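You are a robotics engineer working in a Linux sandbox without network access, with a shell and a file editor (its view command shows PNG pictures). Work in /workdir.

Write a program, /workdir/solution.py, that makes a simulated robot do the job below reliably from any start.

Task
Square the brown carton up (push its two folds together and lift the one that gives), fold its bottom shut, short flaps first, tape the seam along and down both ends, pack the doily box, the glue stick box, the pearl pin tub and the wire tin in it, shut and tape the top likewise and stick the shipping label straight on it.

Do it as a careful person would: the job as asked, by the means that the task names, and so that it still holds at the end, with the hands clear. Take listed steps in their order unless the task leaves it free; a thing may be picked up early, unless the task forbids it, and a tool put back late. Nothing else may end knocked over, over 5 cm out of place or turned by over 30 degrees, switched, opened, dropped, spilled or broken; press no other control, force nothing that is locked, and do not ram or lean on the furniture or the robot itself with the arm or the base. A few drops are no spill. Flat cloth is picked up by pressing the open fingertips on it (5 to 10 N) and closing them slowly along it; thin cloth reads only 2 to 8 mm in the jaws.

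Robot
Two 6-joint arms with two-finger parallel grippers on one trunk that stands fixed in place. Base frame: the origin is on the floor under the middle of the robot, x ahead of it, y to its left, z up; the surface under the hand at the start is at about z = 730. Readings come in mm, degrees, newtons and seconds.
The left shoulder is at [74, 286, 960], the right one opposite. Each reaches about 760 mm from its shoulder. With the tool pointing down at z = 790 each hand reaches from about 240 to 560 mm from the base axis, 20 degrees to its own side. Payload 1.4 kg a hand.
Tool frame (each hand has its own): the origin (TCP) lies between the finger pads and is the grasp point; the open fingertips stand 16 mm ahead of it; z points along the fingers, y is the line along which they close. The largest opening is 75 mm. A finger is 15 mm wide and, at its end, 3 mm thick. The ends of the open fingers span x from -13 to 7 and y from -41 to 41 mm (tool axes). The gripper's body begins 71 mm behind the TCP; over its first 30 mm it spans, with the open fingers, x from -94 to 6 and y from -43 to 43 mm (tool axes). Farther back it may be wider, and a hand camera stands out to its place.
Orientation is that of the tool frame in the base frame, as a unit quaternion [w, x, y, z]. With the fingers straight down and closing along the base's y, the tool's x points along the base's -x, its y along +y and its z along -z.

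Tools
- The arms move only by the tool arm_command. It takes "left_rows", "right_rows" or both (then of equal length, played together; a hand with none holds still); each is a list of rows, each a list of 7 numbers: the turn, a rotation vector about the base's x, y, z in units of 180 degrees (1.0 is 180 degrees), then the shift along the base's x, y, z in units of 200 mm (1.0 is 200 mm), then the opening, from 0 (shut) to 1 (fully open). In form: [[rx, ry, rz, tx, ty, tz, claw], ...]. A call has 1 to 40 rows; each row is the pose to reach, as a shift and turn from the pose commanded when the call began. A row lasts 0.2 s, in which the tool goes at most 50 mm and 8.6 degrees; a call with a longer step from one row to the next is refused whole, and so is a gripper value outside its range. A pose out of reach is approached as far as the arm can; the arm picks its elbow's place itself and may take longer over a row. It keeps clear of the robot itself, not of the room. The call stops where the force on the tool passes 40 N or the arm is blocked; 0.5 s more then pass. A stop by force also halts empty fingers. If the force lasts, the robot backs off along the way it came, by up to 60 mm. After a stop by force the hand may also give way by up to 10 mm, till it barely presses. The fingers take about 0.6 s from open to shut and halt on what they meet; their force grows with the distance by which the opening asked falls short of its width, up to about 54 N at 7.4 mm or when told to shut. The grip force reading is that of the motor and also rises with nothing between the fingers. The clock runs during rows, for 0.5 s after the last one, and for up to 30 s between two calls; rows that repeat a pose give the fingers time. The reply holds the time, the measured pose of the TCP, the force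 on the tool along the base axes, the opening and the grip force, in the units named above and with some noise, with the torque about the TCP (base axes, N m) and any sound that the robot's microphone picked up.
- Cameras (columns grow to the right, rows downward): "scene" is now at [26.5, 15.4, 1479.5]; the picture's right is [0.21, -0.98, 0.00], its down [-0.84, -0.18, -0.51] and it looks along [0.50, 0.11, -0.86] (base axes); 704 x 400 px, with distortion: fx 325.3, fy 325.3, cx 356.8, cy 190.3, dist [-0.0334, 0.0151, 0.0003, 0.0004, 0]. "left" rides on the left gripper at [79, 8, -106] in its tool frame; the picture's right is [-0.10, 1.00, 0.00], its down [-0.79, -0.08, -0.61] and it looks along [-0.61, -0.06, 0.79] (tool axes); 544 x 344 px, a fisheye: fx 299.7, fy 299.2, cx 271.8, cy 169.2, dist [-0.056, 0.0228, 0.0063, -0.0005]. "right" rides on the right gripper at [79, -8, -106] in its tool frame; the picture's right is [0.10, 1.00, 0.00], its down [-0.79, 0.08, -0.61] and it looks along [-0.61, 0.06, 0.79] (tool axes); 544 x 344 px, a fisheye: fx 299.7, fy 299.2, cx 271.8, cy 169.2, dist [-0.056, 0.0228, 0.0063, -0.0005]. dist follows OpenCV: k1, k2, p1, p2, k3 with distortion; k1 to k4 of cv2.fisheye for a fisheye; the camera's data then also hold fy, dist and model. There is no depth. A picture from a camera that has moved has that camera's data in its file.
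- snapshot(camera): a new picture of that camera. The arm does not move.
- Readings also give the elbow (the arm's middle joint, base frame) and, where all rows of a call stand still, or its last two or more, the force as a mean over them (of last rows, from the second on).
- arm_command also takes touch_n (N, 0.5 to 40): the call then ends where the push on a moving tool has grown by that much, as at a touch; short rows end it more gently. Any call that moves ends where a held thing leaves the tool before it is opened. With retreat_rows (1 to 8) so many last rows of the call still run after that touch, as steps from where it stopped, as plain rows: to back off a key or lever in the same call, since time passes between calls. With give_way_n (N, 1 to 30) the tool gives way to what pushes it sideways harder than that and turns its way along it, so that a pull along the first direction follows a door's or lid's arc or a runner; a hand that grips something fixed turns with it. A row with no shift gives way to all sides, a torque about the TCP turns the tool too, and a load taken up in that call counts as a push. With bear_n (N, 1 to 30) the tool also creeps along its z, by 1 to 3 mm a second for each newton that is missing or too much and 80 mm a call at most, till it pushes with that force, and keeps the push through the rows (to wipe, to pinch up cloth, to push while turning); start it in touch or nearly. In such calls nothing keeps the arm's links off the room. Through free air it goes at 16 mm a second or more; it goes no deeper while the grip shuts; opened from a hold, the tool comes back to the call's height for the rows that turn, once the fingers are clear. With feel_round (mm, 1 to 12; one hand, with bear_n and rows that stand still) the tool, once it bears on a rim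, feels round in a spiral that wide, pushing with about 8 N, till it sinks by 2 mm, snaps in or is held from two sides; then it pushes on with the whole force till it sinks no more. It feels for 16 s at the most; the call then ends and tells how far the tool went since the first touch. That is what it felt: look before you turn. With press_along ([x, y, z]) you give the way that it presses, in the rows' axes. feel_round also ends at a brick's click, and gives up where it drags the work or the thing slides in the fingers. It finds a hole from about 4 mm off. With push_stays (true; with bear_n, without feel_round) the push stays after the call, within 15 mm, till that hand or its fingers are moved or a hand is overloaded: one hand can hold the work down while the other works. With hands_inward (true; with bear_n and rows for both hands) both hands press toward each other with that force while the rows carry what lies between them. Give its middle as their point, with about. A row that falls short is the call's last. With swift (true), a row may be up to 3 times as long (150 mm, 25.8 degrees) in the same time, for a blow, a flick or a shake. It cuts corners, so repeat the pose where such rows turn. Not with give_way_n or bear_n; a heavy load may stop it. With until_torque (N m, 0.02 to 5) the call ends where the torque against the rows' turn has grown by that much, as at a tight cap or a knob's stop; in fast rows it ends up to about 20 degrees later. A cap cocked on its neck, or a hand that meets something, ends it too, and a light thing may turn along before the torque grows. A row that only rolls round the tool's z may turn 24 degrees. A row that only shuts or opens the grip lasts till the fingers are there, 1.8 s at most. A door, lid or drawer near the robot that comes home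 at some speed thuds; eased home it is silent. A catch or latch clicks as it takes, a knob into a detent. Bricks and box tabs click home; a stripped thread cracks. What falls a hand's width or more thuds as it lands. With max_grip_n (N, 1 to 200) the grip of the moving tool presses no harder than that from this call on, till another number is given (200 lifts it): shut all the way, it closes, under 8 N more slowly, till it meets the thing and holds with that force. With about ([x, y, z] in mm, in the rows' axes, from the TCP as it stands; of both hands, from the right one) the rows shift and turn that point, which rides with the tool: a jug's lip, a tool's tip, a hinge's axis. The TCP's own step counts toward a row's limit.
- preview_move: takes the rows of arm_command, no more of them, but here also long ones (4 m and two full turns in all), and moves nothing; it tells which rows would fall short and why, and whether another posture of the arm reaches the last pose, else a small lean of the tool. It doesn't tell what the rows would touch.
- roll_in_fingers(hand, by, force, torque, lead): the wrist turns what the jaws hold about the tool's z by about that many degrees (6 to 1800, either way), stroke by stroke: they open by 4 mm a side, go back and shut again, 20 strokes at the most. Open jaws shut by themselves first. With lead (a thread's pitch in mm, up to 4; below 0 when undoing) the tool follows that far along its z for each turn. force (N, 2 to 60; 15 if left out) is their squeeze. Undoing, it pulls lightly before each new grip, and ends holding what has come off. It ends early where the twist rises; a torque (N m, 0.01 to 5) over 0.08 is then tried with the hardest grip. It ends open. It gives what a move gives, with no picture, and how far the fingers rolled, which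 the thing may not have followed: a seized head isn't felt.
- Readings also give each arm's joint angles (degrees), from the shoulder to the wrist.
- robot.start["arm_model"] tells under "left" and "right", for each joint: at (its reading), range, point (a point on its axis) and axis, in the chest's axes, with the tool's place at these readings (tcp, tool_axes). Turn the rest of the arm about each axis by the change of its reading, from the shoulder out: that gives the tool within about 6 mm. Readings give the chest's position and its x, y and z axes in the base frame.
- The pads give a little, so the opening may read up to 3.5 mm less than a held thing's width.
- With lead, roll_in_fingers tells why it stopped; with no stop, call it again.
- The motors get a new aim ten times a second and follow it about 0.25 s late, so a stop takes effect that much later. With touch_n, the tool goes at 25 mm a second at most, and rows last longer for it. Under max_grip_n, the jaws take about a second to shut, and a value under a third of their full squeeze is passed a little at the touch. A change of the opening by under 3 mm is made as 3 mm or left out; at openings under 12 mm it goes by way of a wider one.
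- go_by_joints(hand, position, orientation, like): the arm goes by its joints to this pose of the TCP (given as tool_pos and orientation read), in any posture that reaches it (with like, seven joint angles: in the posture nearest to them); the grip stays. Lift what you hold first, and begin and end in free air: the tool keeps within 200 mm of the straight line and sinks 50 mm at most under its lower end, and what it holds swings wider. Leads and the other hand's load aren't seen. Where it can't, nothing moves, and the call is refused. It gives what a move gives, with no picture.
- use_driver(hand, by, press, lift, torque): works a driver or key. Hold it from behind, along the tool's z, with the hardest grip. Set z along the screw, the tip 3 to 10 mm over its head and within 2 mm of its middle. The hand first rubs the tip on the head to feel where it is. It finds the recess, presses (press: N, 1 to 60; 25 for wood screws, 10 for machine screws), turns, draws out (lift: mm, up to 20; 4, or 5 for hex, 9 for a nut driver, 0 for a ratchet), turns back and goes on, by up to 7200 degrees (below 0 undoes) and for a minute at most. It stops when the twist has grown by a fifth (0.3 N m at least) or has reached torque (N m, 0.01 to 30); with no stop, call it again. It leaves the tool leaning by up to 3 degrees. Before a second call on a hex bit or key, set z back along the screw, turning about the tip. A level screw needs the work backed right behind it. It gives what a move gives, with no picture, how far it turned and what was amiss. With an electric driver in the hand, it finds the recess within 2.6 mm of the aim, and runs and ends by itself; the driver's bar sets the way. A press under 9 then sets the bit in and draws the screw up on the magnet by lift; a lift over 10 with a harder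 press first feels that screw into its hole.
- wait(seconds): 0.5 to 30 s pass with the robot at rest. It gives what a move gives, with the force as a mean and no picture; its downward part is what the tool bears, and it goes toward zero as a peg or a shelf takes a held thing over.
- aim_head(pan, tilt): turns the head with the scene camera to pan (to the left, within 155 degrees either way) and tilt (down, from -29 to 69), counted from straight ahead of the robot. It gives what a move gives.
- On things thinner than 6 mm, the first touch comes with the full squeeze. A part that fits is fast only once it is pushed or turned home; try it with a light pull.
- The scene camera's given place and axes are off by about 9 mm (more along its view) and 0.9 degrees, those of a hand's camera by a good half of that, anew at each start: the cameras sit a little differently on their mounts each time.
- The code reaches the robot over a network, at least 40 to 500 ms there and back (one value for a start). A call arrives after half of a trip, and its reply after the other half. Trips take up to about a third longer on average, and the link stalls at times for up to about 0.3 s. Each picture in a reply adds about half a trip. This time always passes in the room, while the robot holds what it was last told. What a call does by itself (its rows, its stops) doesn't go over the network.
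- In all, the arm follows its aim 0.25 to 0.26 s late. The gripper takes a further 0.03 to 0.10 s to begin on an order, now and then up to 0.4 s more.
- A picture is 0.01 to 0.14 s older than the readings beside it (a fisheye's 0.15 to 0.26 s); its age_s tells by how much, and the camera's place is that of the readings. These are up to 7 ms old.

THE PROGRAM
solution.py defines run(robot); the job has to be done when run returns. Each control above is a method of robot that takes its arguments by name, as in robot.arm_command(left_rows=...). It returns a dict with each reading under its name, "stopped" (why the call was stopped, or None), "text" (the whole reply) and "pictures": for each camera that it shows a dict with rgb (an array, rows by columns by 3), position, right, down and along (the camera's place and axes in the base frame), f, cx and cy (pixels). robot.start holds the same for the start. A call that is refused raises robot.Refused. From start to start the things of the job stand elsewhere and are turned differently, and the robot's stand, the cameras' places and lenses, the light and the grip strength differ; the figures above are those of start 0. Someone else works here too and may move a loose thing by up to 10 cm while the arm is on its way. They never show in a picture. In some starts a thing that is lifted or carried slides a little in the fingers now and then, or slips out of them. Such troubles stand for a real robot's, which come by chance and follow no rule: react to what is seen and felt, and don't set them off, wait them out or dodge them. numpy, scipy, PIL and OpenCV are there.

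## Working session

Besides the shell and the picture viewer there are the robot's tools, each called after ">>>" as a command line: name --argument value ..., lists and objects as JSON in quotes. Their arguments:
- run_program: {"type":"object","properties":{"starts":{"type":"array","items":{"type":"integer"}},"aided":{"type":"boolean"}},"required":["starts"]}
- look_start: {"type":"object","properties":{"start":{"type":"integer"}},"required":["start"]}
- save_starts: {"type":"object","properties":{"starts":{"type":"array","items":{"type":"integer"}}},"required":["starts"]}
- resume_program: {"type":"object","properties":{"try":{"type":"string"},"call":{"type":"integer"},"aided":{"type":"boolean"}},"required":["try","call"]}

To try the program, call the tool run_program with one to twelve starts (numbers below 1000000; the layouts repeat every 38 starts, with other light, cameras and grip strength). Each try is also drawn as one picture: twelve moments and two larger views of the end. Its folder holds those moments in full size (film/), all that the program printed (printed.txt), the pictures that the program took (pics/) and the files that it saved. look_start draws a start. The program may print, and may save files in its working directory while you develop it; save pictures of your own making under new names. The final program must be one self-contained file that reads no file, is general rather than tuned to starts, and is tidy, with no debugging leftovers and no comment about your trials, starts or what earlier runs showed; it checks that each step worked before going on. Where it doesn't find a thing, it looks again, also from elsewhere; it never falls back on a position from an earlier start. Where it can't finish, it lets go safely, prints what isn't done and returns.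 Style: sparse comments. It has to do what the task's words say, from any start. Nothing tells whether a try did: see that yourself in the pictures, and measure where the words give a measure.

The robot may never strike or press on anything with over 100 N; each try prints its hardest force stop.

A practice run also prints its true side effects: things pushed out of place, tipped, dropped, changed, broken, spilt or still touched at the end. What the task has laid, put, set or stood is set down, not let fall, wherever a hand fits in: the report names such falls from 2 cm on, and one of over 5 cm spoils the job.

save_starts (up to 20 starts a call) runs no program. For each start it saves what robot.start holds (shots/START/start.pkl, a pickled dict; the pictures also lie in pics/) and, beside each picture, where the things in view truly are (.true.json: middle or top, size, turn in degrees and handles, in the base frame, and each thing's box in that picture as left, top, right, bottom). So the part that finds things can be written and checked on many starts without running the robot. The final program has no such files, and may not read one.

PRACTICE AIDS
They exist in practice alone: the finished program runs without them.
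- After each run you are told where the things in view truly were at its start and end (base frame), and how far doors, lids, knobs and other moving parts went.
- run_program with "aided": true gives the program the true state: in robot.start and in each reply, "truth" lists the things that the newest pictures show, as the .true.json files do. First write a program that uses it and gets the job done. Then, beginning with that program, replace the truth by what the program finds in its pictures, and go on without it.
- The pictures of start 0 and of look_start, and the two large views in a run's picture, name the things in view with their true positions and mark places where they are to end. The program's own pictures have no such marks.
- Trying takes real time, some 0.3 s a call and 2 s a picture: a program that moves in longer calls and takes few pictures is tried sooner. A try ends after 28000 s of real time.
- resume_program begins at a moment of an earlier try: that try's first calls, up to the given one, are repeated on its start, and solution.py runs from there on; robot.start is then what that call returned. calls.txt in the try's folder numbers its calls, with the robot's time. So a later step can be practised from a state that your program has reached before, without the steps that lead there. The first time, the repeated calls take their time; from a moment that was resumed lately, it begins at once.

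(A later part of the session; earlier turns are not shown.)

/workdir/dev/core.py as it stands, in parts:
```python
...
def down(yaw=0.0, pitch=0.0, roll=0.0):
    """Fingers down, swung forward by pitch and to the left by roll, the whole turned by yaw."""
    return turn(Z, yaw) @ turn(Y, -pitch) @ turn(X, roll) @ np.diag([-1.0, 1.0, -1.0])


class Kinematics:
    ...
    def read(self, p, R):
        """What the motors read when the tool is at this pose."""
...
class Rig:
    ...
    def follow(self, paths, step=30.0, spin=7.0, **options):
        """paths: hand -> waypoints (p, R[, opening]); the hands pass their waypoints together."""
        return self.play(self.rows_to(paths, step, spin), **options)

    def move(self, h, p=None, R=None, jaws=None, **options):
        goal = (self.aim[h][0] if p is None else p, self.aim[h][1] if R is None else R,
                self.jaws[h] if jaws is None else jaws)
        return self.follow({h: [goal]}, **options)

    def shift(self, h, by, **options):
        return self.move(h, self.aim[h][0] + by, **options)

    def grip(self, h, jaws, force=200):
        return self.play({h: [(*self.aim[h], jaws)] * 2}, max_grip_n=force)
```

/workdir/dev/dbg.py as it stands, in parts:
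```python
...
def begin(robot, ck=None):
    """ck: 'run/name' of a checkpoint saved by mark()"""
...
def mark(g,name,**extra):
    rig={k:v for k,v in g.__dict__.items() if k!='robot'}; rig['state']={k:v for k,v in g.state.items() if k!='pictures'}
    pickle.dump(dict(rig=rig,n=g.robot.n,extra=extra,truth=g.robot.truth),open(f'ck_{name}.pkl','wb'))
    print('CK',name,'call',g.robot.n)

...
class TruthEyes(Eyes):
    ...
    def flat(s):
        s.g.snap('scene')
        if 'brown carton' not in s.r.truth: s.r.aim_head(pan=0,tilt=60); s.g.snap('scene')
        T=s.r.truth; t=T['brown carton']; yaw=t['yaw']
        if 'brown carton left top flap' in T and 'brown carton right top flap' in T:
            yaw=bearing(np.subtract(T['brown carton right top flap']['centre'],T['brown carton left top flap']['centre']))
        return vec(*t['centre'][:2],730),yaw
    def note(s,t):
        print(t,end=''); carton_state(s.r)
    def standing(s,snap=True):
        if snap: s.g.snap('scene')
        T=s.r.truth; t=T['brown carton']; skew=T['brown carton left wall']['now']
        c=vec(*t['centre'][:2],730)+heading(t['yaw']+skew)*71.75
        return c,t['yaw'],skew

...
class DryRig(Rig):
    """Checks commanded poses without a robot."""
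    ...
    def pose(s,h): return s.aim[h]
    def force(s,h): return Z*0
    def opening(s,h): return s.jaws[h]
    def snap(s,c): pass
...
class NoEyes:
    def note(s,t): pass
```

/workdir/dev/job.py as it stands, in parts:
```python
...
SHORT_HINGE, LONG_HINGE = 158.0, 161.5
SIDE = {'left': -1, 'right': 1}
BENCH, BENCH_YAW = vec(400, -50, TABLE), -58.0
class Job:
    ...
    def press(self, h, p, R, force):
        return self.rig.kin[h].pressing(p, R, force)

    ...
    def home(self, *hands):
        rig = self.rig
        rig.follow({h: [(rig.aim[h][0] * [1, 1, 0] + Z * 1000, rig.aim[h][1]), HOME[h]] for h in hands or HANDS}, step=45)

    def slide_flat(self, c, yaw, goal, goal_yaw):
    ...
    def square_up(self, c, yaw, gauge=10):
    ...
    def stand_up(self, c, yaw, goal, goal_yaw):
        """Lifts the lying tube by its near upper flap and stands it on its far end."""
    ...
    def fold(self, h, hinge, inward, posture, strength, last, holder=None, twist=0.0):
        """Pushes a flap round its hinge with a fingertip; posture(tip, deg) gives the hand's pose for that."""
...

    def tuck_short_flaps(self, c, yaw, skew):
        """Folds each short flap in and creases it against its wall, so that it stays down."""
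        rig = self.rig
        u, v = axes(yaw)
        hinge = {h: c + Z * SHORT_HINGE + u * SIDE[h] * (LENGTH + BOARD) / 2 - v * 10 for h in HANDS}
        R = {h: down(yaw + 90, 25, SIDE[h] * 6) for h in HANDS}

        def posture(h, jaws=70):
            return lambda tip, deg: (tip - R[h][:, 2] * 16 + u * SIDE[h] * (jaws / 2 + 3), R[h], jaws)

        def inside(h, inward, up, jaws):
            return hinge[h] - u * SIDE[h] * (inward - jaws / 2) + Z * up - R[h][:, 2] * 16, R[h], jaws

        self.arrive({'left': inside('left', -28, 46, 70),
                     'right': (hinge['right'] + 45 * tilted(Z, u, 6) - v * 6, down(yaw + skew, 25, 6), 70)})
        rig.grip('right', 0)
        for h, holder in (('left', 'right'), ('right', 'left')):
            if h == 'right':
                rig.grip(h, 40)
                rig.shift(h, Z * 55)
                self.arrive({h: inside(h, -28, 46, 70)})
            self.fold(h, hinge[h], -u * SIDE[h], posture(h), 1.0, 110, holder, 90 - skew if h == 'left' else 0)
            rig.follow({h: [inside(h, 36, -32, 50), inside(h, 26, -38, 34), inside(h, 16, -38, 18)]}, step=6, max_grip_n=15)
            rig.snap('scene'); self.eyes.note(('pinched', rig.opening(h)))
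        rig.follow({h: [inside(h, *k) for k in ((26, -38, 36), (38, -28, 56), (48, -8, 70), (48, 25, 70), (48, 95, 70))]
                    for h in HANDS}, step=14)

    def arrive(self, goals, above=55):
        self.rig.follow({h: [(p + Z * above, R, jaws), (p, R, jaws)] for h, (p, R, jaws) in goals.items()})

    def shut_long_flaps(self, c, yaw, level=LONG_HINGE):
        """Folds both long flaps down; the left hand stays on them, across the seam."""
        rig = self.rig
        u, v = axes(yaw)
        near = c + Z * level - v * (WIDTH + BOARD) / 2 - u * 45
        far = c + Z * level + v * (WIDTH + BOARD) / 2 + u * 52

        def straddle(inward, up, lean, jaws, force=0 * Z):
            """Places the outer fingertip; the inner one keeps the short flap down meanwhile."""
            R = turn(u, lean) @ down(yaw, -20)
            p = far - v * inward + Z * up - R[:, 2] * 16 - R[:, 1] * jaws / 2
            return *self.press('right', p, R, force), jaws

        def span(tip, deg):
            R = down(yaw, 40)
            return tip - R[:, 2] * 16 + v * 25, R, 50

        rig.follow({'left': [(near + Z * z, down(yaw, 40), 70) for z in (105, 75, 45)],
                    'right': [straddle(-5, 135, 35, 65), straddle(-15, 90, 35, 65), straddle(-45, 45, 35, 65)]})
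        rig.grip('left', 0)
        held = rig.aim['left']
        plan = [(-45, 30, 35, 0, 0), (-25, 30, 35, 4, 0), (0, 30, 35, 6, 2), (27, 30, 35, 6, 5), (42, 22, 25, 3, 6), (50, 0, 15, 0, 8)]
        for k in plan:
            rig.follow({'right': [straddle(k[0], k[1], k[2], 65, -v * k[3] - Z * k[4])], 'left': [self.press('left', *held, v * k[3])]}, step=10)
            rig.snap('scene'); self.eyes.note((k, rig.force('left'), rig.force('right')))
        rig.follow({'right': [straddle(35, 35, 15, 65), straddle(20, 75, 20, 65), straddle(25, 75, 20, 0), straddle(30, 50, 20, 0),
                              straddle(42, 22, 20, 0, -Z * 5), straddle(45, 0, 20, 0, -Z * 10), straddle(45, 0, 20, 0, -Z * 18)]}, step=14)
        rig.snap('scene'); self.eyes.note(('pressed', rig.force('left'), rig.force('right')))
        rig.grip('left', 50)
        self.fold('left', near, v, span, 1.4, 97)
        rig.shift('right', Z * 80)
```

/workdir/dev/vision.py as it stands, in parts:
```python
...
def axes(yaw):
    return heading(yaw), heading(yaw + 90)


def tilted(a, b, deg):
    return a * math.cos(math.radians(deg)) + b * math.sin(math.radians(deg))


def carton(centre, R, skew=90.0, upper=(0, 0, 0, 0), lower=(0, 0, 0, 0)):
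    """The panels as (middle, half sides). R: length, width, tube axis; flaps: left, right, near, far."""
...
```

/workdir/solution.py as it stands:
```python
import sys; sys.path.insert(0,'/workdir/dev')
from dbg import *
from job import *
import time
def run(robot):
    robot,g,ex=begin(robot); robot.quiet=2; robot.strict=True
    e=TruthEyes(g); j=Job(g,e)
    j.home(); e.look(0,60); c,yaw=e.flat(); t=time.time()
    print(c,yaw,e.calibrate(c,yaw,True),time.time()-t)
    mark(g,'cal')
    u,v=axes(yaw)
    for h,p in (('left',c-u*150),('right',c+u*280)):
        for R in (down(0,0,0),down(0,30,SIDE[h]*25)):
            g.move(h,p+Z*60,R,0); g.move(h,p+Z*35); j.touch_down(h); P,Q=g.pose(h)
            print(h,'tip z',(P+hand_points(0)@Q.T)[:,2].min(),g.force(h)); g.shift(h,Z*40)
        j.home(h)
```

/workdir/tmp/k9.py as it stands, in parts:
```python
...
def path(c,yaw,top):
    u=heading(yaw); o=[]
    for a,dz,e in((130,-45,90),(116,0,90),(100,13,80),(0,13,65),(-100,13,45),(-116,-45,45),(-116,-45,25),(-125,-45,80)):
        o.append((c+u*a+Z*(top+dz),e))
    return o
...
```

>>> run_program --starts '[2]' --aided true

```text
start 2: the program ran to its end; ended at 103 s after 78 calls; force stops 0; side effects: none; picture: runs/048_start2/film.png
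truly, at the start (base frame, mm): brown carton middle [386.0, 0.0, 732.0], turned -88.0 degrees; doily box middle [496.0, 194.0, 746.0], turned -64.0 degrees; brown carton inside top [347.0, -1.0, 803.0], turned -88.0 degrees; glue stick box middle [346.0, 247.0, 741.0], turned -36.0 degrees; pearl pin tub middle [630.0, -142.0, 747.0], turned 127.0 degrees; wire tin middle [788.0, -315.0, 743.0], turned 159.0 degrees; shipping label middle [539.0, 330.0, 805.0], turned -91.0 degrees; doily ruffle middle [202.0, 558.0, 769.0], turned -16.0 degrees; doily ruffle middle [285.0, 574.0, 769.0], turned 31.0 degrees; doily ruffle middle [186.0, 643.0, 769.0], turned -157.0 degrees; doily ruffle middle [268.0, 659.0, 769.0], turned -110.0 degrees; ribbon bow middle [390.0, 595.0, 762.0], turned 101.0 degrees; teal tape gun middle [497.0, -400.0, 759.0], turned 16.0 degrees; pick board middle [277.0, 617.0, 743.0], turned -79.0 degrees; doily ruffle middle [351.0, 675.0, 769.0], turned -63.0 degrees; brown carton right bottom flap middle [315.0, -173.0, 734.0], turned to -0.0 degrees (shut 90.0, open 0.0)
truly, at the end (base frame, mm): brown carton middle [386.0, 0.0, 732.0], turned -88.0 degrees; doily box middle [496.0, 194.0, 746.0], turned -64.0 degrees; brown carton inside top [347.0, -1.0, 803.0], turned -88.0 degrees; glue stick box middle [346.0, 247.0, 741.0], turned -36.0 degrees; pearl pin tub middle [630.0, -142.0, 747.0], turned 127.0 degrees; wire tin middle [788.0, -315.0, 743.0], turned 159.0 degrees; shipping label middle [539.0, 330.0, 805.0], turned -91.0 degrees; doily ruffle middle [285.0, 574.0, 769.0], turned 31.0 degrees; doily ruffle middle [202.0, 558.0, 769.0], turned -16.0 degrees; ribbon bow middle [390.0, 595.0, 762.0], turned 101.0 degrees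; teal tape gun middle [497.0, -400.0, 759.0], turned 16.0 degrees; brown carton right bottom flap middle [315.0, -173.0, 734.0], turned to -0.0 degrees (shut 90.0, open 0.0); pick board middle [277.0, 617.0, 743.0], turned -79.0 degrees; doily ruffle middle [268.0, 659.0, 769.0], turned -110.0 degrees; doily ruffle middle [186.0, 643.0, 769.0], turned -157.0 degrees; brown carton back bottom flap middle [310.0, -143.0, 741.0], turned to 0.0 degrees (shut 90.0, open 0.0)
truly, parts that move: brown carton right bottom flap turns from 90 (shut) to 0 (open) degrees: -0 at the start, -0 to -0 on the way, -0 at the end; brown carton back bottom flap turns from 90 (shut) to 0 (open) degrees: 0 at the start, 0 to 0 on the way, 0 at the end; brown carton left wall turns from 90 (shut) to 0 (open) degrees: 2 at the start, 2 to 2 on the way, 2 at the end; brown carton left bottom flap turns from 90 (shut) to 0 (open) degrees: 0 at the start, 0 to 0 on the way, 0 at the end; brown carton left top flap turns from 90 (shut) to 0 (open) degrees: 0 at the start, 0 to 0 on the way, 0 at the end; brown carton front bottom flap turns from 90 (shut) to 0 (open) degrees: 0 at the start, 0 to 0 on the way, 0 at the end; brown carton front top flap turns from 90 (shut) to 0 (open) degrees: 0 at the start, 0 to 0 on the way, 0 at the end; brown carton back wall turns from 90 (shut) to 0 (open) degrees: 178 at the start, 178 to 178 on the way, 178 at the end
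calibration [ 0. -0.  0.] 0.742814667988107 {'scene': array([ 4.2, -4.8, -9.9,  0.1,  0.6, -1. ]), 'left': array([ 4.8,  1.1, -9.6,  0.6,  0.2, -0. ]), 'right': array([-4.6, -0.8, -3.7, -0.6,  0.2,  0.3])} {'left': array([  0.2,  -0. ,  -1.1,  -3.3,  -1.4,   0.9, -14.3,   7.9,  -0.2,  -0. ,  -0.4,   0.4]), 'right': array([ 0.2,  0.1, -0.1,  1.7,  1.7, -0.3,  7.3,  3.2,  2.9, -0.2, -0.3,  0.3])}
[386.   0. 730.] -88.0 (array([386.,  -0., 730.]), np.float64(-87.99991522821347)) 36.801682233810425
CK cal call 60
left tip z 730.0140620624638 [-1.5  0.2  1.6]
left tip z 728.3603864928189 [-0.1  0.7  0. ]
right tip z 731.9256534110172 [0.1 0.3 2. ]
right tip z 731.5587969300939 [ 0.  -0.9  0.1]
```

```bash
cd /workdir; ls runs/030_start2 runs/048_start2; cat runs/030_start2/printed.txt | head -30; cat runs/043_start2/printed.txt | head -40
```

```text
runs/030_start2:
calls.txt
ck_shorts.pkl
ck_stood.pkl
film
film.png
pics
printed.txt
solution.py

runs/048_start2:
calls.txt
ck_cal.pkl
film
film.png
pics
printed.txt
solution.py
gripped   T c[398, -19, 785] y-85 t27 bbf=-2 lw=80
((60, 0, 40), array([-3.5, -1.1, -1.7]), 1)   T c[296, -95, 851] y-70 t60 lw=80
((90, 0, 40), array([-2.2,  0.2, -1.3]), 1)   T c[325, -82, 858] y-57 t88 lw=80
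[-1.9  1.1 27.5]
down   T c[325, -82, 847] y-57 t89 lw=80
stood   T c[326, -81, 846] y-57 t90 lw=80
CK stood call 34
(20, array([-1.7,  2. , -0.3]), array([ 3.2, -1.9,  1.2]))   T c[336, -98, 846] y-53 t90 lbf=11 lw=92 rbf=8
(45, array([-3.5,  4.5,  1. ]), array([ 6. , -4.1,  4.6]))   T c[340, -100, 846] y-51 t90 lbf=29 lw=97 rbf=15
(70, array([-3.5,  6.3,  7.5]), array([ 5.5, -4.3,  4.6]))   T c[339, -100, 846] y-47 t90 bbf=-8 lbf=55 lw=98 rbf=14
(90, array([-5. ,  4.7, 10.3]), array([ 5.9, -5.1,  6.2]))   T c[336, -104, 846] y-42 t90 bbf=-7 lbf=71 lw=95 rbf=16
(115, array([-1.9,  0.8,  5.6]), array([ 3.7, -5.8, 23.7]))   T c[338, -100, 846] y-39 t90 lbf=94 lw=93 rbf=16
(135, array([ 0.4, -1.1,  3.2]), array([ 1.1, -4.2, 30.2]))   T c[340, -96, 846] y-39 t90 ftf=-8 lbf=103 lw=93 rbf=14
(150, array([ 1.7, -2.4,  1.4]), array([-0.1, -2.5, 33.8]))   T c[342, -95, 845] y-39 t90 ftf=-10 lbf=115 lw=93 rbf=13
rest   T c[294, -64, 846] y-44 t90 ftf=-10 lbf=61 lw=88 rbf=3
CK shorts call 53
(array([392.3, -53.5, 730. ]), -57.0, 79.5)   T c[326, -81, 846] y-57 t90 lw=80
(28, array([5.8, 4.7, 0.1]), -1, array([-3.5,  5.8, -0.4]), array([-0.1, -3.9,  0.5]))   T c[332, -99, 849] y-54 t90 lbf=25 lw=89
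(45, array([7.3, 1.3, 1.2]), 2, array([-3.2,  4.1,  1.8]), array([ 0.6, -1.5,  0.9]))   T c[332, -99, 848] y-54 t90 lbf=39 lw=89 rbf=-2
(110, array([ 2.1,  6.7, -0.7]), -2, array([ 0.5, -1.4,  3.4]), array([2.3, 0.2, 2.7]))   T c[333, -100, 846] y-54 t90 lbf=95 lw=89 rbf=-3
('pinched', 44.3)   T c[333, -100, 846] y-54 t90 lbf=128 lw=89 rbf=-3
  #48 arm_  R [ 436.6 -150.2  981.8] F[ 0.8 -0.5 -0.4] o39.5 g0.0  stopped in row 2 (left hand): the held thing left the tool; the commanded pose is now the measured one 
(28, array([-3.9, -0.6, -0.8]), 2, array([-4.7,  6.2, -0.3]), array([ 4.4, -2.9,  1.4]))   T c[335, -99, 848] y-52 t90 lbf=157 lw=87 rbf=26
  #53 arm_  L [321.   19.6 865.9] F[-0.3 -0.2  0.5] o17.7 g1.8 R [ 442.6 -154.   945.4] F[ 1.9 -0.9  2.2] o70.1 g0.0  stopped in row 2 (left hand): the held thing left the tool; the commanded pose is now the measured one 
(45, array([-4.1, -2.2,  4.4]), 2, array([-3. ,  4. , -1.4]), array([ 2.4, -3.1,  5. ]))   T c[335, -96, 846] y-52 t90 bbf=-2 lbf=157 lw=85 rbf=50
(110, array([-4.1,  2.4,  4.6]), 6, array([-0.4, -0.4,  1.3]), array([1.2, 1.6, 4. ]))   T c[337, -96, 846] y-53 t90 lbf=157 lw=87 rbf=121
('pinched', 36.5)   T c[341, -101, 847] y-53 t90 lbf=157 lw=87 rbf=146
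rest   T c[346, -111, 846] y-52 t90 lbf=95 lw=87 rbf=78
CK shorts call 62
```

```bash
cd /workdir; cat runs/026_start2/solution.py; cat runs/030_start2/solution.py | head -20; cat runs/043_start2/solution.py
```

```text
import sys; sys.path.insert(0,'/workdir/dev')
from dbg import *
from job import *
def run(robot):
    robot,g,ex=begin(robot); robot.quiet=2
    e=TruthEyes(g); j=Job(g,e)
    j.home()
    j.slide_flat(*e.flat(),vec(380,-20,730),-88); e.note('slid')
    j.square_up(*e.flat()); e.note('squared')
    mark(g,'squared')
    j.stand_up(*e.flat(),BENCH,BENCH_YAW); j.home(); g.snap('scene'); e.note('stood')
    mark(g,'stood')
import sys; sys.path.insert(0,'/workdir/dev')
from dbg import *
from job import *
def run(robot):
    robot,g,ex=begin(robot,'026/squared'); robot.quiet=2
    e=TruthEyes(g); j=Job(g,e)
    j.home('right')
    j.stand_up(*e.flat(),BENCH,BENCH_YAW); j.home(); g.snap('scene'); e.note('stood')
    mark(g,'stood')
    c,yaw,skew=e.standing(); u,v=axes(yaw)
    R={h:down(yaw+90,25+SIDE[h]*10,SIDE[h]*26) for h in HANDS}
    def at(h,phi,r=55):
        s=SIDE[h]
        return c+u*s*100+Z*160+r*tilted(Z,-s*u,phi)+7*tilted(s*u,Z,phi)-R[h][:,2]*16+v*s*22,R[h]
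    g.follow({h:[(at(h,-30)[0]+Z*70,R[h],0),at(h,-30)] for h in HANDS})
    last=-30
    for top in (20,45,70,90,115,135,150):
        g.follow({h:[at(h,a) for a in np.linspace(last,top,6)] for h in HANDS}); last=top
        g.snap('scene')
        e.note((top,g.force('left'),g.force('right')))
import sys; sys.path.insert(0,'/workdir/dev')
from dbg import *
from job import *
def run(robot):
    robot,g,ex=begin(robot,'030/stood'); robot.quiet=2; robot.strict=True
    e=TruthEyes(g); j=Job(g,e)
    try:
        j.home()
        c,yaw,skew=e.standing(); e.note((c,yaw,skew))
        j.tuck_short_flaps(c,yaw,skew); j.home()
        g.snap('scene'); e.note('rest'); mark(g,'shorts')
    except Halt: g.snap('scene')
```

```bash
cd /workdir; cat > solution.py <<'EOF'
import sys; sys.path.insert(0,'/workdir/dev')
from dbg import *
from job import *
def run(robot):
    robot,g,ex=begin(robot,'048/cal'); robot.quiet=2; robot.strict=True
    e=TruthEyes(g); j=Job(g,e)
    try:
        j.slide_flat(*e.flat(),vec(380,-20,730),-88); e.note('slid')
        j.square_up(*e.flat()); e.note('squared'); j.home('right')
        mark(g,'squared')
        j.stand_up(*e.flat(),BENCH,BENCH_YAW); j.home(); g.snap('scene'); e.note('stood')
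        mark(g,'stood')
        c,yaw,skew=e.standing(); e.note((c,yaw,skew))
        j.tuck_short_flaps(c,yaw,skew); j.home()
        g.snap('scene'); e.note('rest'); mark(g,'shorts')
    except Halt: g.snap('scene')
EOF
```

```text
(no output)
```

>>> resume_program --try "runs/048_start2" --call 60 --aided true

```text
start 2: the program ran to its end; ended at 168 s after 55 calls; force stops 0; side effects: none; picture: runs/049_start2/film.png
truly, at the start (base frame, mm): brown carton middle [386.0, 0.0, 732.0], turned -88.0 degrees; doily box middle [496.0, 194.0, 746.0], turned -64.0 degrees; brown carton inside top [347.0, -1.0, 803.0], turned -88.0 degrees; glue stick box middle [346.0, 247.0, 741.0], turned -36.0 degrees; pearl pin tub middle [630.0, -142.0, 747.0], turned 127.0 degrees; wire tin middle [788.0, -315.0, 743.0], turned 159.0 degrees; shipping label middle [539.0, 330.0, 805.0], turned -91.0 degrees; doily ruffle middle [202.0, 558.0, 769.0], turned -16.0 degrees; doily ruffle middle [285.0, 574.0, 769.0], turned 31.0 degrees; doily ruffle middle [186.0, 643.0, 769.0], turned -157.0 degrees; doily ruffle middle [268.0, 659.0, 769.0], turned -110.0 degrees; ribbon bow middle [390.0, 595.0, 762.0], turned 101.0 degrees; teal tape gun middle [497.0, -400.0, 759.0], turned 16.0 degrees; pick board middle [277.0, 617.0, 743.0], turned -79.0 degrees; doily ruffle middle [351.0, 675.0, 769.0], turned -63.0 degrees; brown carton right bottom flap middle [315.0, -173.0, 734.0], turned to -0.0 degrees (shut 90.0, open 0.0)
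truly, at the end (base frame, mm): brown carton middle [345.0, -96.0, 846.0], turned -56.0 degrees; doily box middle [496.0, 194.0, 746.0], turned -64.0 degrees; brown carton inside top [404.0, -56.0, 886.0], turned -56.0 degrees; glue stick box middle [346.0, 247.0, 741.0], turned -36.0 degrees; pearl pin tub middle [630.0, -142.0, 747.0], turned 127.0 degrees; wire tin middle [788.0, -315.0, 743.0], turned 159.0 degrees; shipping label middle [539.0, 330.0, 805.0], turned -91.0 degrees; doily ruffle middle [285.0, 574.0, 769.0], turned 31.0 degrees; doily ruffle middle [202.0, 558.0, 769.0], turned -16.0 degrees; brown carton front bottom flap middle [345.0, -96.0, 928.0], turned to 0.2 degrees (shut 90.0, open 0.0); ribbon bow middle [390.0, 595.0, 762.0], turned 101.0 degrees; teal tape gun middle [497.0, -400.0, 759.0], turned 16.0 degrees; brown carton right bottom flap middle [445.0, -113.0, 898.0], turned to 73.7 degrees (shut 90.0, open 0.0); brown carton right wall middle [463.0, -143.0, 846.0], turned to 87.2 degrees (shut 90.0, open 0.0); pick board middle [277.0, 617.0, 743.0], turned -79.0 degrees; doily ruffle middle [268.0, 659.0, 769.0], turned -110.0 degrees
truly, parts that move: brown carton right bottom flap turns from 90 (shut) to 0 (open) degrees: -0 at the start, -4.9 to 136.6 on the way, 73.7 at the end; brown carton back bottom flap turns from 90 (shut) to 0 (open) degrees: 0 at the start, -1.8 to 0 on the way, -1.4 at the end; brown carton left wall turns from 90 (shut) to 0 (open) degrees: 2 at the start, 2 to 135 on the way, 87.2 at the end; brown carton left bottom flap turns from 90 (shut) to 0 (open) degrees: 0 at the start, 0 to 161.5 on the way, 97.5 at the end; brown carton left top flap turns from 90 (shut) to 0 (open) degrees: 0 at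 the start, 0 to 0 on the way, 0 at the end; brown carton front bottom flap turns from 90 (shut) to 0 (open) degrees: 0 at the start, 0 to 0.3 on the way, 0.2 at the end; brown carton front top flap turns from 90 (shut) to 0 (open) degrees: 0 at the start, 0 to 0.7 on the way, 0.6 at the end; brown carton back wall turns from 90 (shut) to 0 (open) degrees: 178 at the start, 45 to 178 on the way, 92.8 at the end
slid   T c[380, -17, 732] y-88 t0 lw=2
contact {'left': np.float64(13.815546003397117), 'right': np.float64(20.421480554640766)} [374.5  94.2 744.5] [ 386.7 -265.6  750.3] 360.04446871754965
span -29.288113746320537 [ 2.1 10.8  5.2] [ 0.9 -8.3  2.9]
squared   T c[378, -15, 732] y-88 t0 lw=82
CK squared call 79
[ 0.3  1.2 12.8]
stood   T c[338, -79, 846] y-58 t90 lw=79
CK stood call 89
(array([404.8, -52.9, 730. ]), -58.0, 79.3)   T c[338, -79, 846] y-58 t90 lw=79
(28, array([ 7.5, -5.7,  1.6]), 9, array([-4.5,  6.7,  0. ]), array([ 1.4, -4.7, -2.8]))   T c[344, -99, 848] y-57 t90 lbf=18 lw=90 rbf=-3
(45, array([ 8.8, -5.1,  1.6]), 18, array([-3.9,  5. ,  0.8]), array([-1.1, -3.8, -2.8]))   T c[346, -101, 847] y-56 t90 lbf=38 lw=90 rbf=-3
(110, array([ 4.9, -3.2, -1.1]), 23, array([-0.9,  1.4,  4.7]), array([ 3.1, -0.1, -0.7]))   T c[347, -101, 847] y-56 t90 lbf=110 lw=90 rbf=-3
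('pinched', 43.5)   T c[342, -95, 847] y-56 t90 lbf=132 lw=90 rbf=-5
  #102 arm_  R [ 441.9 -149.4  969.2] F[1.9 0.2 0.4] o39.5 g0.0  stopped in row 2 (left hand): the held thing left the tool; the commanded pose is now the measured one 
(28, array([-1.7, -4.9,  1.4]), -3, array([-0.6,  0. ,  2.6]), array([ 4.4, -3.5,  2. ]))   T c[343, -91, 848] y-54 t90 lbf=160 lw=84 rbf=28
(45, array([-5.1,  3.5,  0.3]), 2, array([-2.4,  1.9,  2.8]), array([ 4. , -4.3,  3.2]))   T c[342, -90, 847] y-54 t90 bbf=-2 lbf=161 lw=83 rbf=37
(110, array([-0.9,  3.8, -0.8]), 6, array([0. , 0.2, 0.6]), array([ 0.4, -0.6,  4.4]))   T c[344, -89, 846] y-55 t90 lbf=162 lw=87 rbf=111
('pinched', 39.1)   T c[347, -95, 847] y-55 t90 lbf=161 lw=87 rbf=137
rest   T c[345, -96, 846] y-56 t90 lbf=98 lw=87 rbf=74
CK shorts call 115
```

```bash
cd /workdir; python3 - <<'EOF'
p='/workdir/dev/job.py'; s=open(p).read()
a=s.index('    def tuck_short_flaps')
s=s[:a]+'''    def arrive(self, goals, above=55):
        self.rig.follow({h: [(p + Z * above, R, jaws), (p, R, jaws)] for h, (p, R, jaws) in goals.items()})

    def shut(self, c, yaw, skew):
        """Folds the four upper flaps; the left hand stays on the long ones, across the seam."""
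        rig = self.rig
        u, v = axes(yaw)
        short = {h: c + Z * SHORT_HINGE + u * SIDE[h] * (LENGTH + BOARD) / 2 + v * 12 for h in HANDS}
        R = down(yaw + 90, 25, 6)

        def astride_end(inward, up, jaws):
            return short['right'] - u * (inward - jaws / 2) + Z * up - R[:, 2] * 16, R, jaws

        # The right short flap is creased against its wall, so that it stays down by itself.
        self.arrive({'right': astride_end(-28, 46, 70),
                     'left': (short['left'] + 45 * tilted(Z, -u, 6), down(yaw + skew, 25, -6), 70)})
        rig.grip('left', 0)
        self.fold('right', short['right'], -u, lambda tip, deg: (tip - R[:, 2] * 16 + u * 38, R, 70), 1.0, 110, 'left', 90 - skew)
        rig.follow({'right': [astride_end(36, -32, 50), astride_end(26, -38, 34), astride_end(16, -38, 18)]}, step=6, max_grip_n=15)
        rig.grip('right', 18, 15)
        rig.snap('scene'); self.eyes.note(('pinched', rig.opening('right')))
        rig.grip('left', 40)
        rig.shift('left', Z * 55)

        # The left hand straddles the far long flap: one finger folds the short flap, the other will back the carton.
        def astride_side(tip, deg):
            R = down(yaw, np.interp(deg, (30, 80), (35, 8)))
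            return tip - R[:, 2] * 16 - R[:, 0] * np.interp(deg, (30, 80), (-8, 4)) + v * 40, R, 62

        self.arrive({'left': astride_side(short['left'] - u * 25 + Z * 48, 0)})
        self.fold('left', short['left'], u, astride_side, 1.0, 92, 'right')
        rig.follow({'right': [astride_end(*k) for k in ((26, -38, 36), (38, -28, 56), (48, -8, 70), (48, 25, 70), (48, 95, 70))]}, step=14)
        rig.snap('scene'); self.eyes.note('shorts')

        near = c + Z * LONG_HINGE - v * (WIDTH + BOARD) / 2 + u * 10
        far = c + Z * LONG_HINGE + v * (WIDTH + BOARD) / 2 - u * 45
        P = down(yaw + 90, 50, 15)
        rig.move('right', near - v * 50 + u * 90 + Z * 120, P, 0)
        self.arrive({'right': (near - v * 40 + Z * 42, P, 0)})
        self.fold('right', near, v, lambda tip, deg: (tip - P[:, 2] * 16, P, 0), 1.4, 92)
        rig.move('right', *self.press('right', *rig.pose('right'), -Z * 18))
        rig.snap('scene'); self.eyes.note(('near', rig.force('left'), rig.force('right')))

        def across(tip, deg):
            R, jaws = down(yaw, 42), np.interp(deg, (0, 60), (62, 46))
            return tip - R[:, 2] * 16 - R[:, 0] * 6 - v * jaws / 2, R, jaws

        rig.move('left', *across(far + v * 10 + Z * 48, 0))
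        self.fold('left', far, -v, across, 1.4, 92)
        rig.move('left', *self.press('left', *rig.pose('left'), -Z * 20))
        rig.shift('right', Z * 60 - v * 40)
'''
open(p,'w').write(s)
EOF
cat > tmp/d1.py <<'EOF'
import sys; sys.path.insert(0,'/workdir/dev')
from dbg import *
from job import *
g=DryRig(verbose=2); j=Job(g,NoEyes())
c=vec(400,-50,730)
j.shut(c,-58,80)
EOF
python3 tmp/d1.py
```

```text
   arrive:125 < shut:138 {'r': 22, 'l': 26} gap 167 plate 128
   shut:140 < <module>:6 {'l': 38} gap 167 plate 128
   fold:119 < shut:141 {'r': 36, 'l': 38} gap 109 plate 128
   fold:119 < shut:141 {'r': 35, 'l': 37} gap 118 plate 130
   fold:119 < shut:141 {'r': 38, 'l': 33} gap 90 plate 128
   shut:142 < <module>:6 {'r': 53} gap 81 plate 173
   shut:143 < <module>:6 {'r': 57} gap 85 plate 175
   shut:145 < <module>:6 {'l': 33} gap 85 plate 128
   shut:146 < <module>:6 {'l': 21} gap 89 plate 145
   arrive:125 < shut:153 {'l': 25} gap 106 plate 126
   fold:119 < shut:154 {'l': 56, 'r': 56} gap 115 plate 125
   fold:119 < shut:154 {'l': 48, 'r': 56} gap 114 plate 136
   fold:119 < shut:154 {'l': 19, 'r': 57} gap 36 plate 149
   shut:155 < <module>:6 {'r': 29} gap -13 plate 172
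   shut:161 < <module>:6 {'r': 37} gap 21 plate 147
   arrive:125 < shut:162 {'r': 30} gap 103 plate 69
   fold:119 < shut:163 {'r': 32} gap 42 plate 74
   fold:119 < shut:163 {'r': 40} gap 51 plate 81
   fold:119 < shut:163 {'r': 39} gap 28 plate 82
   shut:164 < <module>:6 {'r': 38} gap 35 plate 53
   shut:171 < <module>:6 {'l': 29} gap 59 plate 159
   fold:119 < shut:172 {'l': 61} gap 53 plate 117
   fold:119 < shut:172 {'l': 60} gap 60 plate 124
   fold:119 < shut:172 {'l': 61} gap 34 plate 111
   shut:173 < <module>:6 {'l': 60} gap 37 plate 87
   shut:174 < <module>:6 {'r': 37} gap 59 plate 58
```

```bash
cd /workdir; python3 - <<'EOF'
p='/workdir/dev/job.py'; s=open(p).read()
s=s.replace("u * SIDE[h] * (LENGTH + BOARD) / 2 + v * 12 for h in HANDS}","u * SIDE[h] * (LENGTH + BOARD) / 2 for h in HANDS}")
s=s.replace('''        def astride_end(inward, up, jaws):
            return short['right'] - u * (inward - jaws / 2) + Z * up - R[:, 2] * 16, R, jaws
''','''        def astride_end(inward, up, jaws, lean=6):
            R = down(yaw + 90, 25, lean)
            return short['right'] - u * inward + Z * up - R[:, 2] * 16 - R[:, 1] * jaws / 2, R, jaws
''')
s=s.replace("((26, -38, 36), (38, -28, 56), (48, -8, 70), (48, 25, 70), (48, 95, 70))","((26, -38, 36), (38, -28, 56, 14), (44, -8, 70, 24), (40, 25, 70, 26), (10, 85, 70, 26))")
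s=s.replace("np.interp(deg, (30, 80), (35, 8)))","np.interp(deg, (30, 80), (35, 12)))")
s=s.replace("(-8, 4)) + v * 40, R, 62","(-8, 4)) + v * 50, R, 62")
s=s.replace("rig.move('right', near - v * 50 + u * 90 + Z * 120, P, 0)","rig.move('right', near - v * 40 + u * 100 + Z * 120, P, 0)")
open(p,'w').write(s)
EOF
python3 tmp/d1.py | awk '{print}' | sed -n '5,18p'
cat > solution.py <<'EOF'
import sys; sys.path.insert(0,'/workdir/dev')
from dbg import *
from job import *
def run(robot):
    robot,g,ex=begin(robot,'049/stood'); robot.quiet=2; robot.strict=True
    e=TruthEyes(g); j=Job(g,e)
    try:
        c,yaw,skew=e.standing(); e.note((c,yaw,skew))
        j.shut(c,yaw,skew); j.home('right')
        g.snap('scene'); e.note('rest'); mark(g,'shut')
    except Halt: g.snap('scene')
EOF
```

```text
   fold:119 < shut:142 {'r': 39, 'l': 33} gap 89 plate 128
   shut:143 < <module>:6 {'r': 54} gap 80 plate 164
   shut:144 < <module>:6 {'r': 58} gap 84 plate 166
   shut:146 < <module>:6 {'l': 33} gap 84 plate 128
   shut:147 < <module>:6 {'l': 20} gap 87 plate 137
   arrive:125 < shut:154 {'l': 25} gap 105 plate 124
   fold:119 < shut:155 {'l': 56, 'r': 58} gap 117 plate 125
   fold:119 < shut:155 {'l': 50, 'r': 58} gap 115 plate 134
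   fold:119 < shut:155 {'l': 26, 'r': 58} gap 42 plate 146
   shut:156 < <module>:6 {'r': 20} gap 41 plate 165
   shut:162 < <module>:6 {'r': 30} gap 70 plate 147
   arrive:125 < shut:163 {'r': 30} gap 100 plate 69
   fold:119 < shut:164 {'r': 32} gap 42 plate 74
   fold:119 < shut:164 {'r': 40} gap 51 plate 81
```

>>> resume_program --try "runs/049_start2" --call 89 --aided true

```text
start 2: the program ran to its end; ended at 190 s after 45 calls; force stops 0; side effects: kit carton back bottom is still touched; picture: runs/050_start2/film.png
truly, at the start (base frame, mm): brown carton middle [386.0, 0.0, 732.0], turned -88.0 degrees; doily box middle [496.0, 194.0, 746.0], turned -64.0 degrees; brown carton inside top [347.0, -1.0, 803.0], turned -88.0 degrees; glue stick box middle [346.0, 247.0, 741.0], turned -36.0 degrees; pearl pin tub middle [630.0, -142.0, 747.0], turned 127.0 degrees; wire tin middle [788.0, -315.0, 743.0], turned 159.0 degrees; shipping label middle [539.0, 330.0, 805.0], turned -91.0 degrees; doily ruffle middle [202.0, 558.0, 769.0], turned -16.0 degrees; doily ruffle middle [285.0, 574.0, 769.0], turned 31.0 degrees; doily ruffle middle [186.0, 643.0, 769.0], turned -157.0 degrees; doily ruffle middle [268.0, 659.0, 769.0], turned -110.0 degrees; ribbon bow middle [390.0, 595.0, 762.0], turned 101.0 degrees; teal tape gun middle [497.0, -400.0, 759.0], turned 16.0 degrees; pick board middle [277.0, 617.0, 743.0], turned -79.0 degrees; doily ruffle middle [351.0, 675.0, 769.0], turned -63.0 degrees; brown carton right bottom flap middle [315.0, -173.0, 734.0], turned to -0.0 degrees (shut 90.0, open 0.0)
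truly, at the end (base frame, mm): brown carton middle [305.0, -190.0, 846.0], turned -50.0 degrees; doily box middle [496.0, 194.0, 746.0], turned -64.0 degrees; brown carton inside top [360.0, -143.0, 886.0], turned -50.0 degrees; glue stick box middle [346.0, 247.0, 741.0], turned -36.0 degrees; pearl pin tub middle [630.0, -142.0, 747.0], turned 127.0 degrees; wire tin middle [788.0, -315.0, 743.0], turned 159.0 degrees; shipping label middle [539.0, 330.0, 805.0], turned -91.0 degrees; brown carton left wall middle [293.0, -65.0, 846.0], turned to 90.4 degrees (shut 90.0, open 0.0); brown carton left bottom flap middle [317.0, -92.0, 890.0], turned to 86.4 degrees (shut 90.0, open 0.0); brown carton back wall middle [414.0, -96.0, 846.0], turned to 89.6 degrees (shut 90.0, open 0.0); brown carton left top flap middle [293.0, -65.0, 769.0], turned to 0.0 degrees (shut 90.0, open 0.0); brown carton back bottom flap middle [414.0, -95.0, 928.0], turned to -1.5 degrees (shut 90.0, open 0.0); brown carton back top flap middle [414.0, -96.0, 765.0], turned to -0.5 degrees (shut 90.0, open 0.0); brown carton front bottom flap middle [326.0, -172.0, 915.0], turned to 50.8 degrees (shut 90.0, open 0.0); brown carton right bottom flap middle [402.0, -194.0, 883.0], turned to 98.1 degrees (shut 90.0, open 0.0); brown carton front top flap middle [306.0, -188.0, 765.0], turned to 3.0 degrees (shut 90.0, open 0.0)
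truly, parts that move: brown carton right bottom flap turns from 90 (shut) to 0 (open) degrees: -0 at the start, -0 to 163.1 on the way, 98.1 at the end; brown carton back bottom flap turns from 90 (shut) to 0 (open) degrees: 0 at the start, -4.7 to 2.9 on the way, -1.5 at the end; brown carton left wall turns from 90 (shut) to 0 (open) degrees: 2 at the start, 2 to 135 on the way, 90.4 at the end; brown carton back wall turns from 90 (shut) to 0 (open) degrees: 178 at the start, 45 to 178 on the way, 89.6 at the end; brown carton left top flap turns from 90 (shut) to 0 (open) degrees: 0 at the start, 0 to 0 on the way, 0 at the end; brown carton back top flap turns from 90 (shut) to 0 (open) degrees: 0 at the start, -3.5 to 4 on the way, -0.5 at the end; brown carton front top flap turns from 90 (shut) to 0 (open) degrees: 0 at the start, 0 to 14.4 on the way, 3 at the end; brown carton left bottom flap turns from 90 (shut) to 0 (open) degrees: 0 at the start, -5.4 to 93.8 on the way, 86.4 at the end
(array([404.8, -52.9, 730. ]), -58.0, 79.3)   T c[338, -79, 846] y-58 t90 lw=79
(28, array([-0.3,  3.2,  0.7]), 3, array([-3.9,  6.3,  0.1]), array([ 5.1, -3.5,  2.4]))   T c[336, -83, 849] y-60 t90 lbf=-2 lw=89 rbf=19
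(45, array([-1.2,  7.2,  1.2]), 10, array([-0.7,  2. ,  3.7]), array([ 4.3, -4.8,  1.3]))   T c[333, -81, 847] y-61 t90 lbf=-2 lw=90 rbf=34
(110, array([0.4, 5.7, 0.1]), 14, array([1.1, 0.6, 3.1]), array([ 0.4, -0.4,  5. ]))   T c[333, -80, 846] y-61 t90 lbf=-3 lw=90 rbf=114
('pinched', 33.4)   T c[339, -90, 847] y-60 t90 lbf=-5 lw=90 rbf=145
  #102 arm_ {'max_grip_n': 200} L [354.5  47.2 930.8] F[-0.6  1.3  0.4] o39.5 g0.1  stopped in row 2 (right hand): the held thing left the tool; the commanded pose is now the measured one 
(28, array([ 4.2, -4.1,  2.5]), 6, array([-5.6,  7.8,  2. ]), array([ 3.9, -4.9, -1.6]))   T c[323, -103, 855] y-51 t89 lbf=14 lw=81 rbf=162
(45, array([ 16.9, -17.3,   6.5]), 29, array([-7.5, 10.7,  2.1]), array([ 4.6, -6.8,  1.9]))   T c[328, -108, 853] y-51 t89 lbf=16 lw=81 rbf=162
(92, array([ 19. , -21.9, -11.9]), 58, array([-0.4,  4.1, 26.4]), array([ 2.8, -4.8,  3.1]))   T c[332, -115, 846] y-52 t90 fbf=-12 ftf=2 lbf=61 lw=81 rbf=162
shorts   T c[332, -125, 846] y-54 t90 fbf=-2 lbf=83 lw=87 rbf=104
(28, array([-2.7,  6.3,  0.7]), 1, array([ 1.9,  4.5, 13.9]), array([-2.3, -5.5,  3. ]))   T c[408, -133, 847] y-29 t90 btf=4 fbf=22 lbf=90 lw=87 rbf=98
(45, array([1.7, 3.7, 1.9]), 4, array([ 3.8,  2.8, 11.1]), array([-4.4, -5.6,  5.8]))   T c[408, -133, 846] y-29 t90 btf=4 fbf=39 lbf=90 lw=87 rbf=98
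(92, array([-2.9, -4. , -5.1]), 0, array([-0.2,  2.5,  8.6]), array([-0.7,  0.4,  8.4]))   T c[405, -138, 846] y-29 t90 fbf=90 ftf=4 lbf=94 lw=87 rbf=98
('near', array([-0.3,  2.8,  7.9]), array([ 1.4,  1. , 16.3]))   T c[405, -139, 846] y-29 t90 fbf=90 ftf=5 lbf=94 lw=87 rbf=98
(28, array([19.2,  4.3,  7.1]), -19, array([3.7, 0.3, 1.2]), array([ 0.5,  0.3, 14. ]))   T c[396, -157, 845] y-28 t89 bbf=3 btf=-2 fbf=90 ftf=13 lbf=90 lw=87 rbf=98
(45, array([ 8.8, -9.6, 11.9]), -21, array([-0.3, -0.8,  0.7]), array([ 0.7, -0.7, 14. ]))   T c[396, -157, 845] y-28 t89 btf=-2 fbf=90 ftf=13 lbf=90 lw=87 rbf=98
(92, array([  3. , -12.9,   8.4]), -17, array([-2.4,  4.7, 12.3]), array([-1.3, -1.5, 15.8]))   T c[395, -159, 844] y-28 t89 btf=-4 fbf=90 ftf=14 lbf=90 lw=87 rbf=98
rest   T c[305, -190, 846] y-50 t90 fbf=51 ftf=3 lbf=86 lw=90 rbf=98
CK shut call 134
```

```bash
cd /workdir; python3 dev/montage.py 050 scene -s 1.6 -c 4 -r 290,100,560,300
```

```text
/workdir/runs/050_start2 18 (1600, 1728, 3)
```

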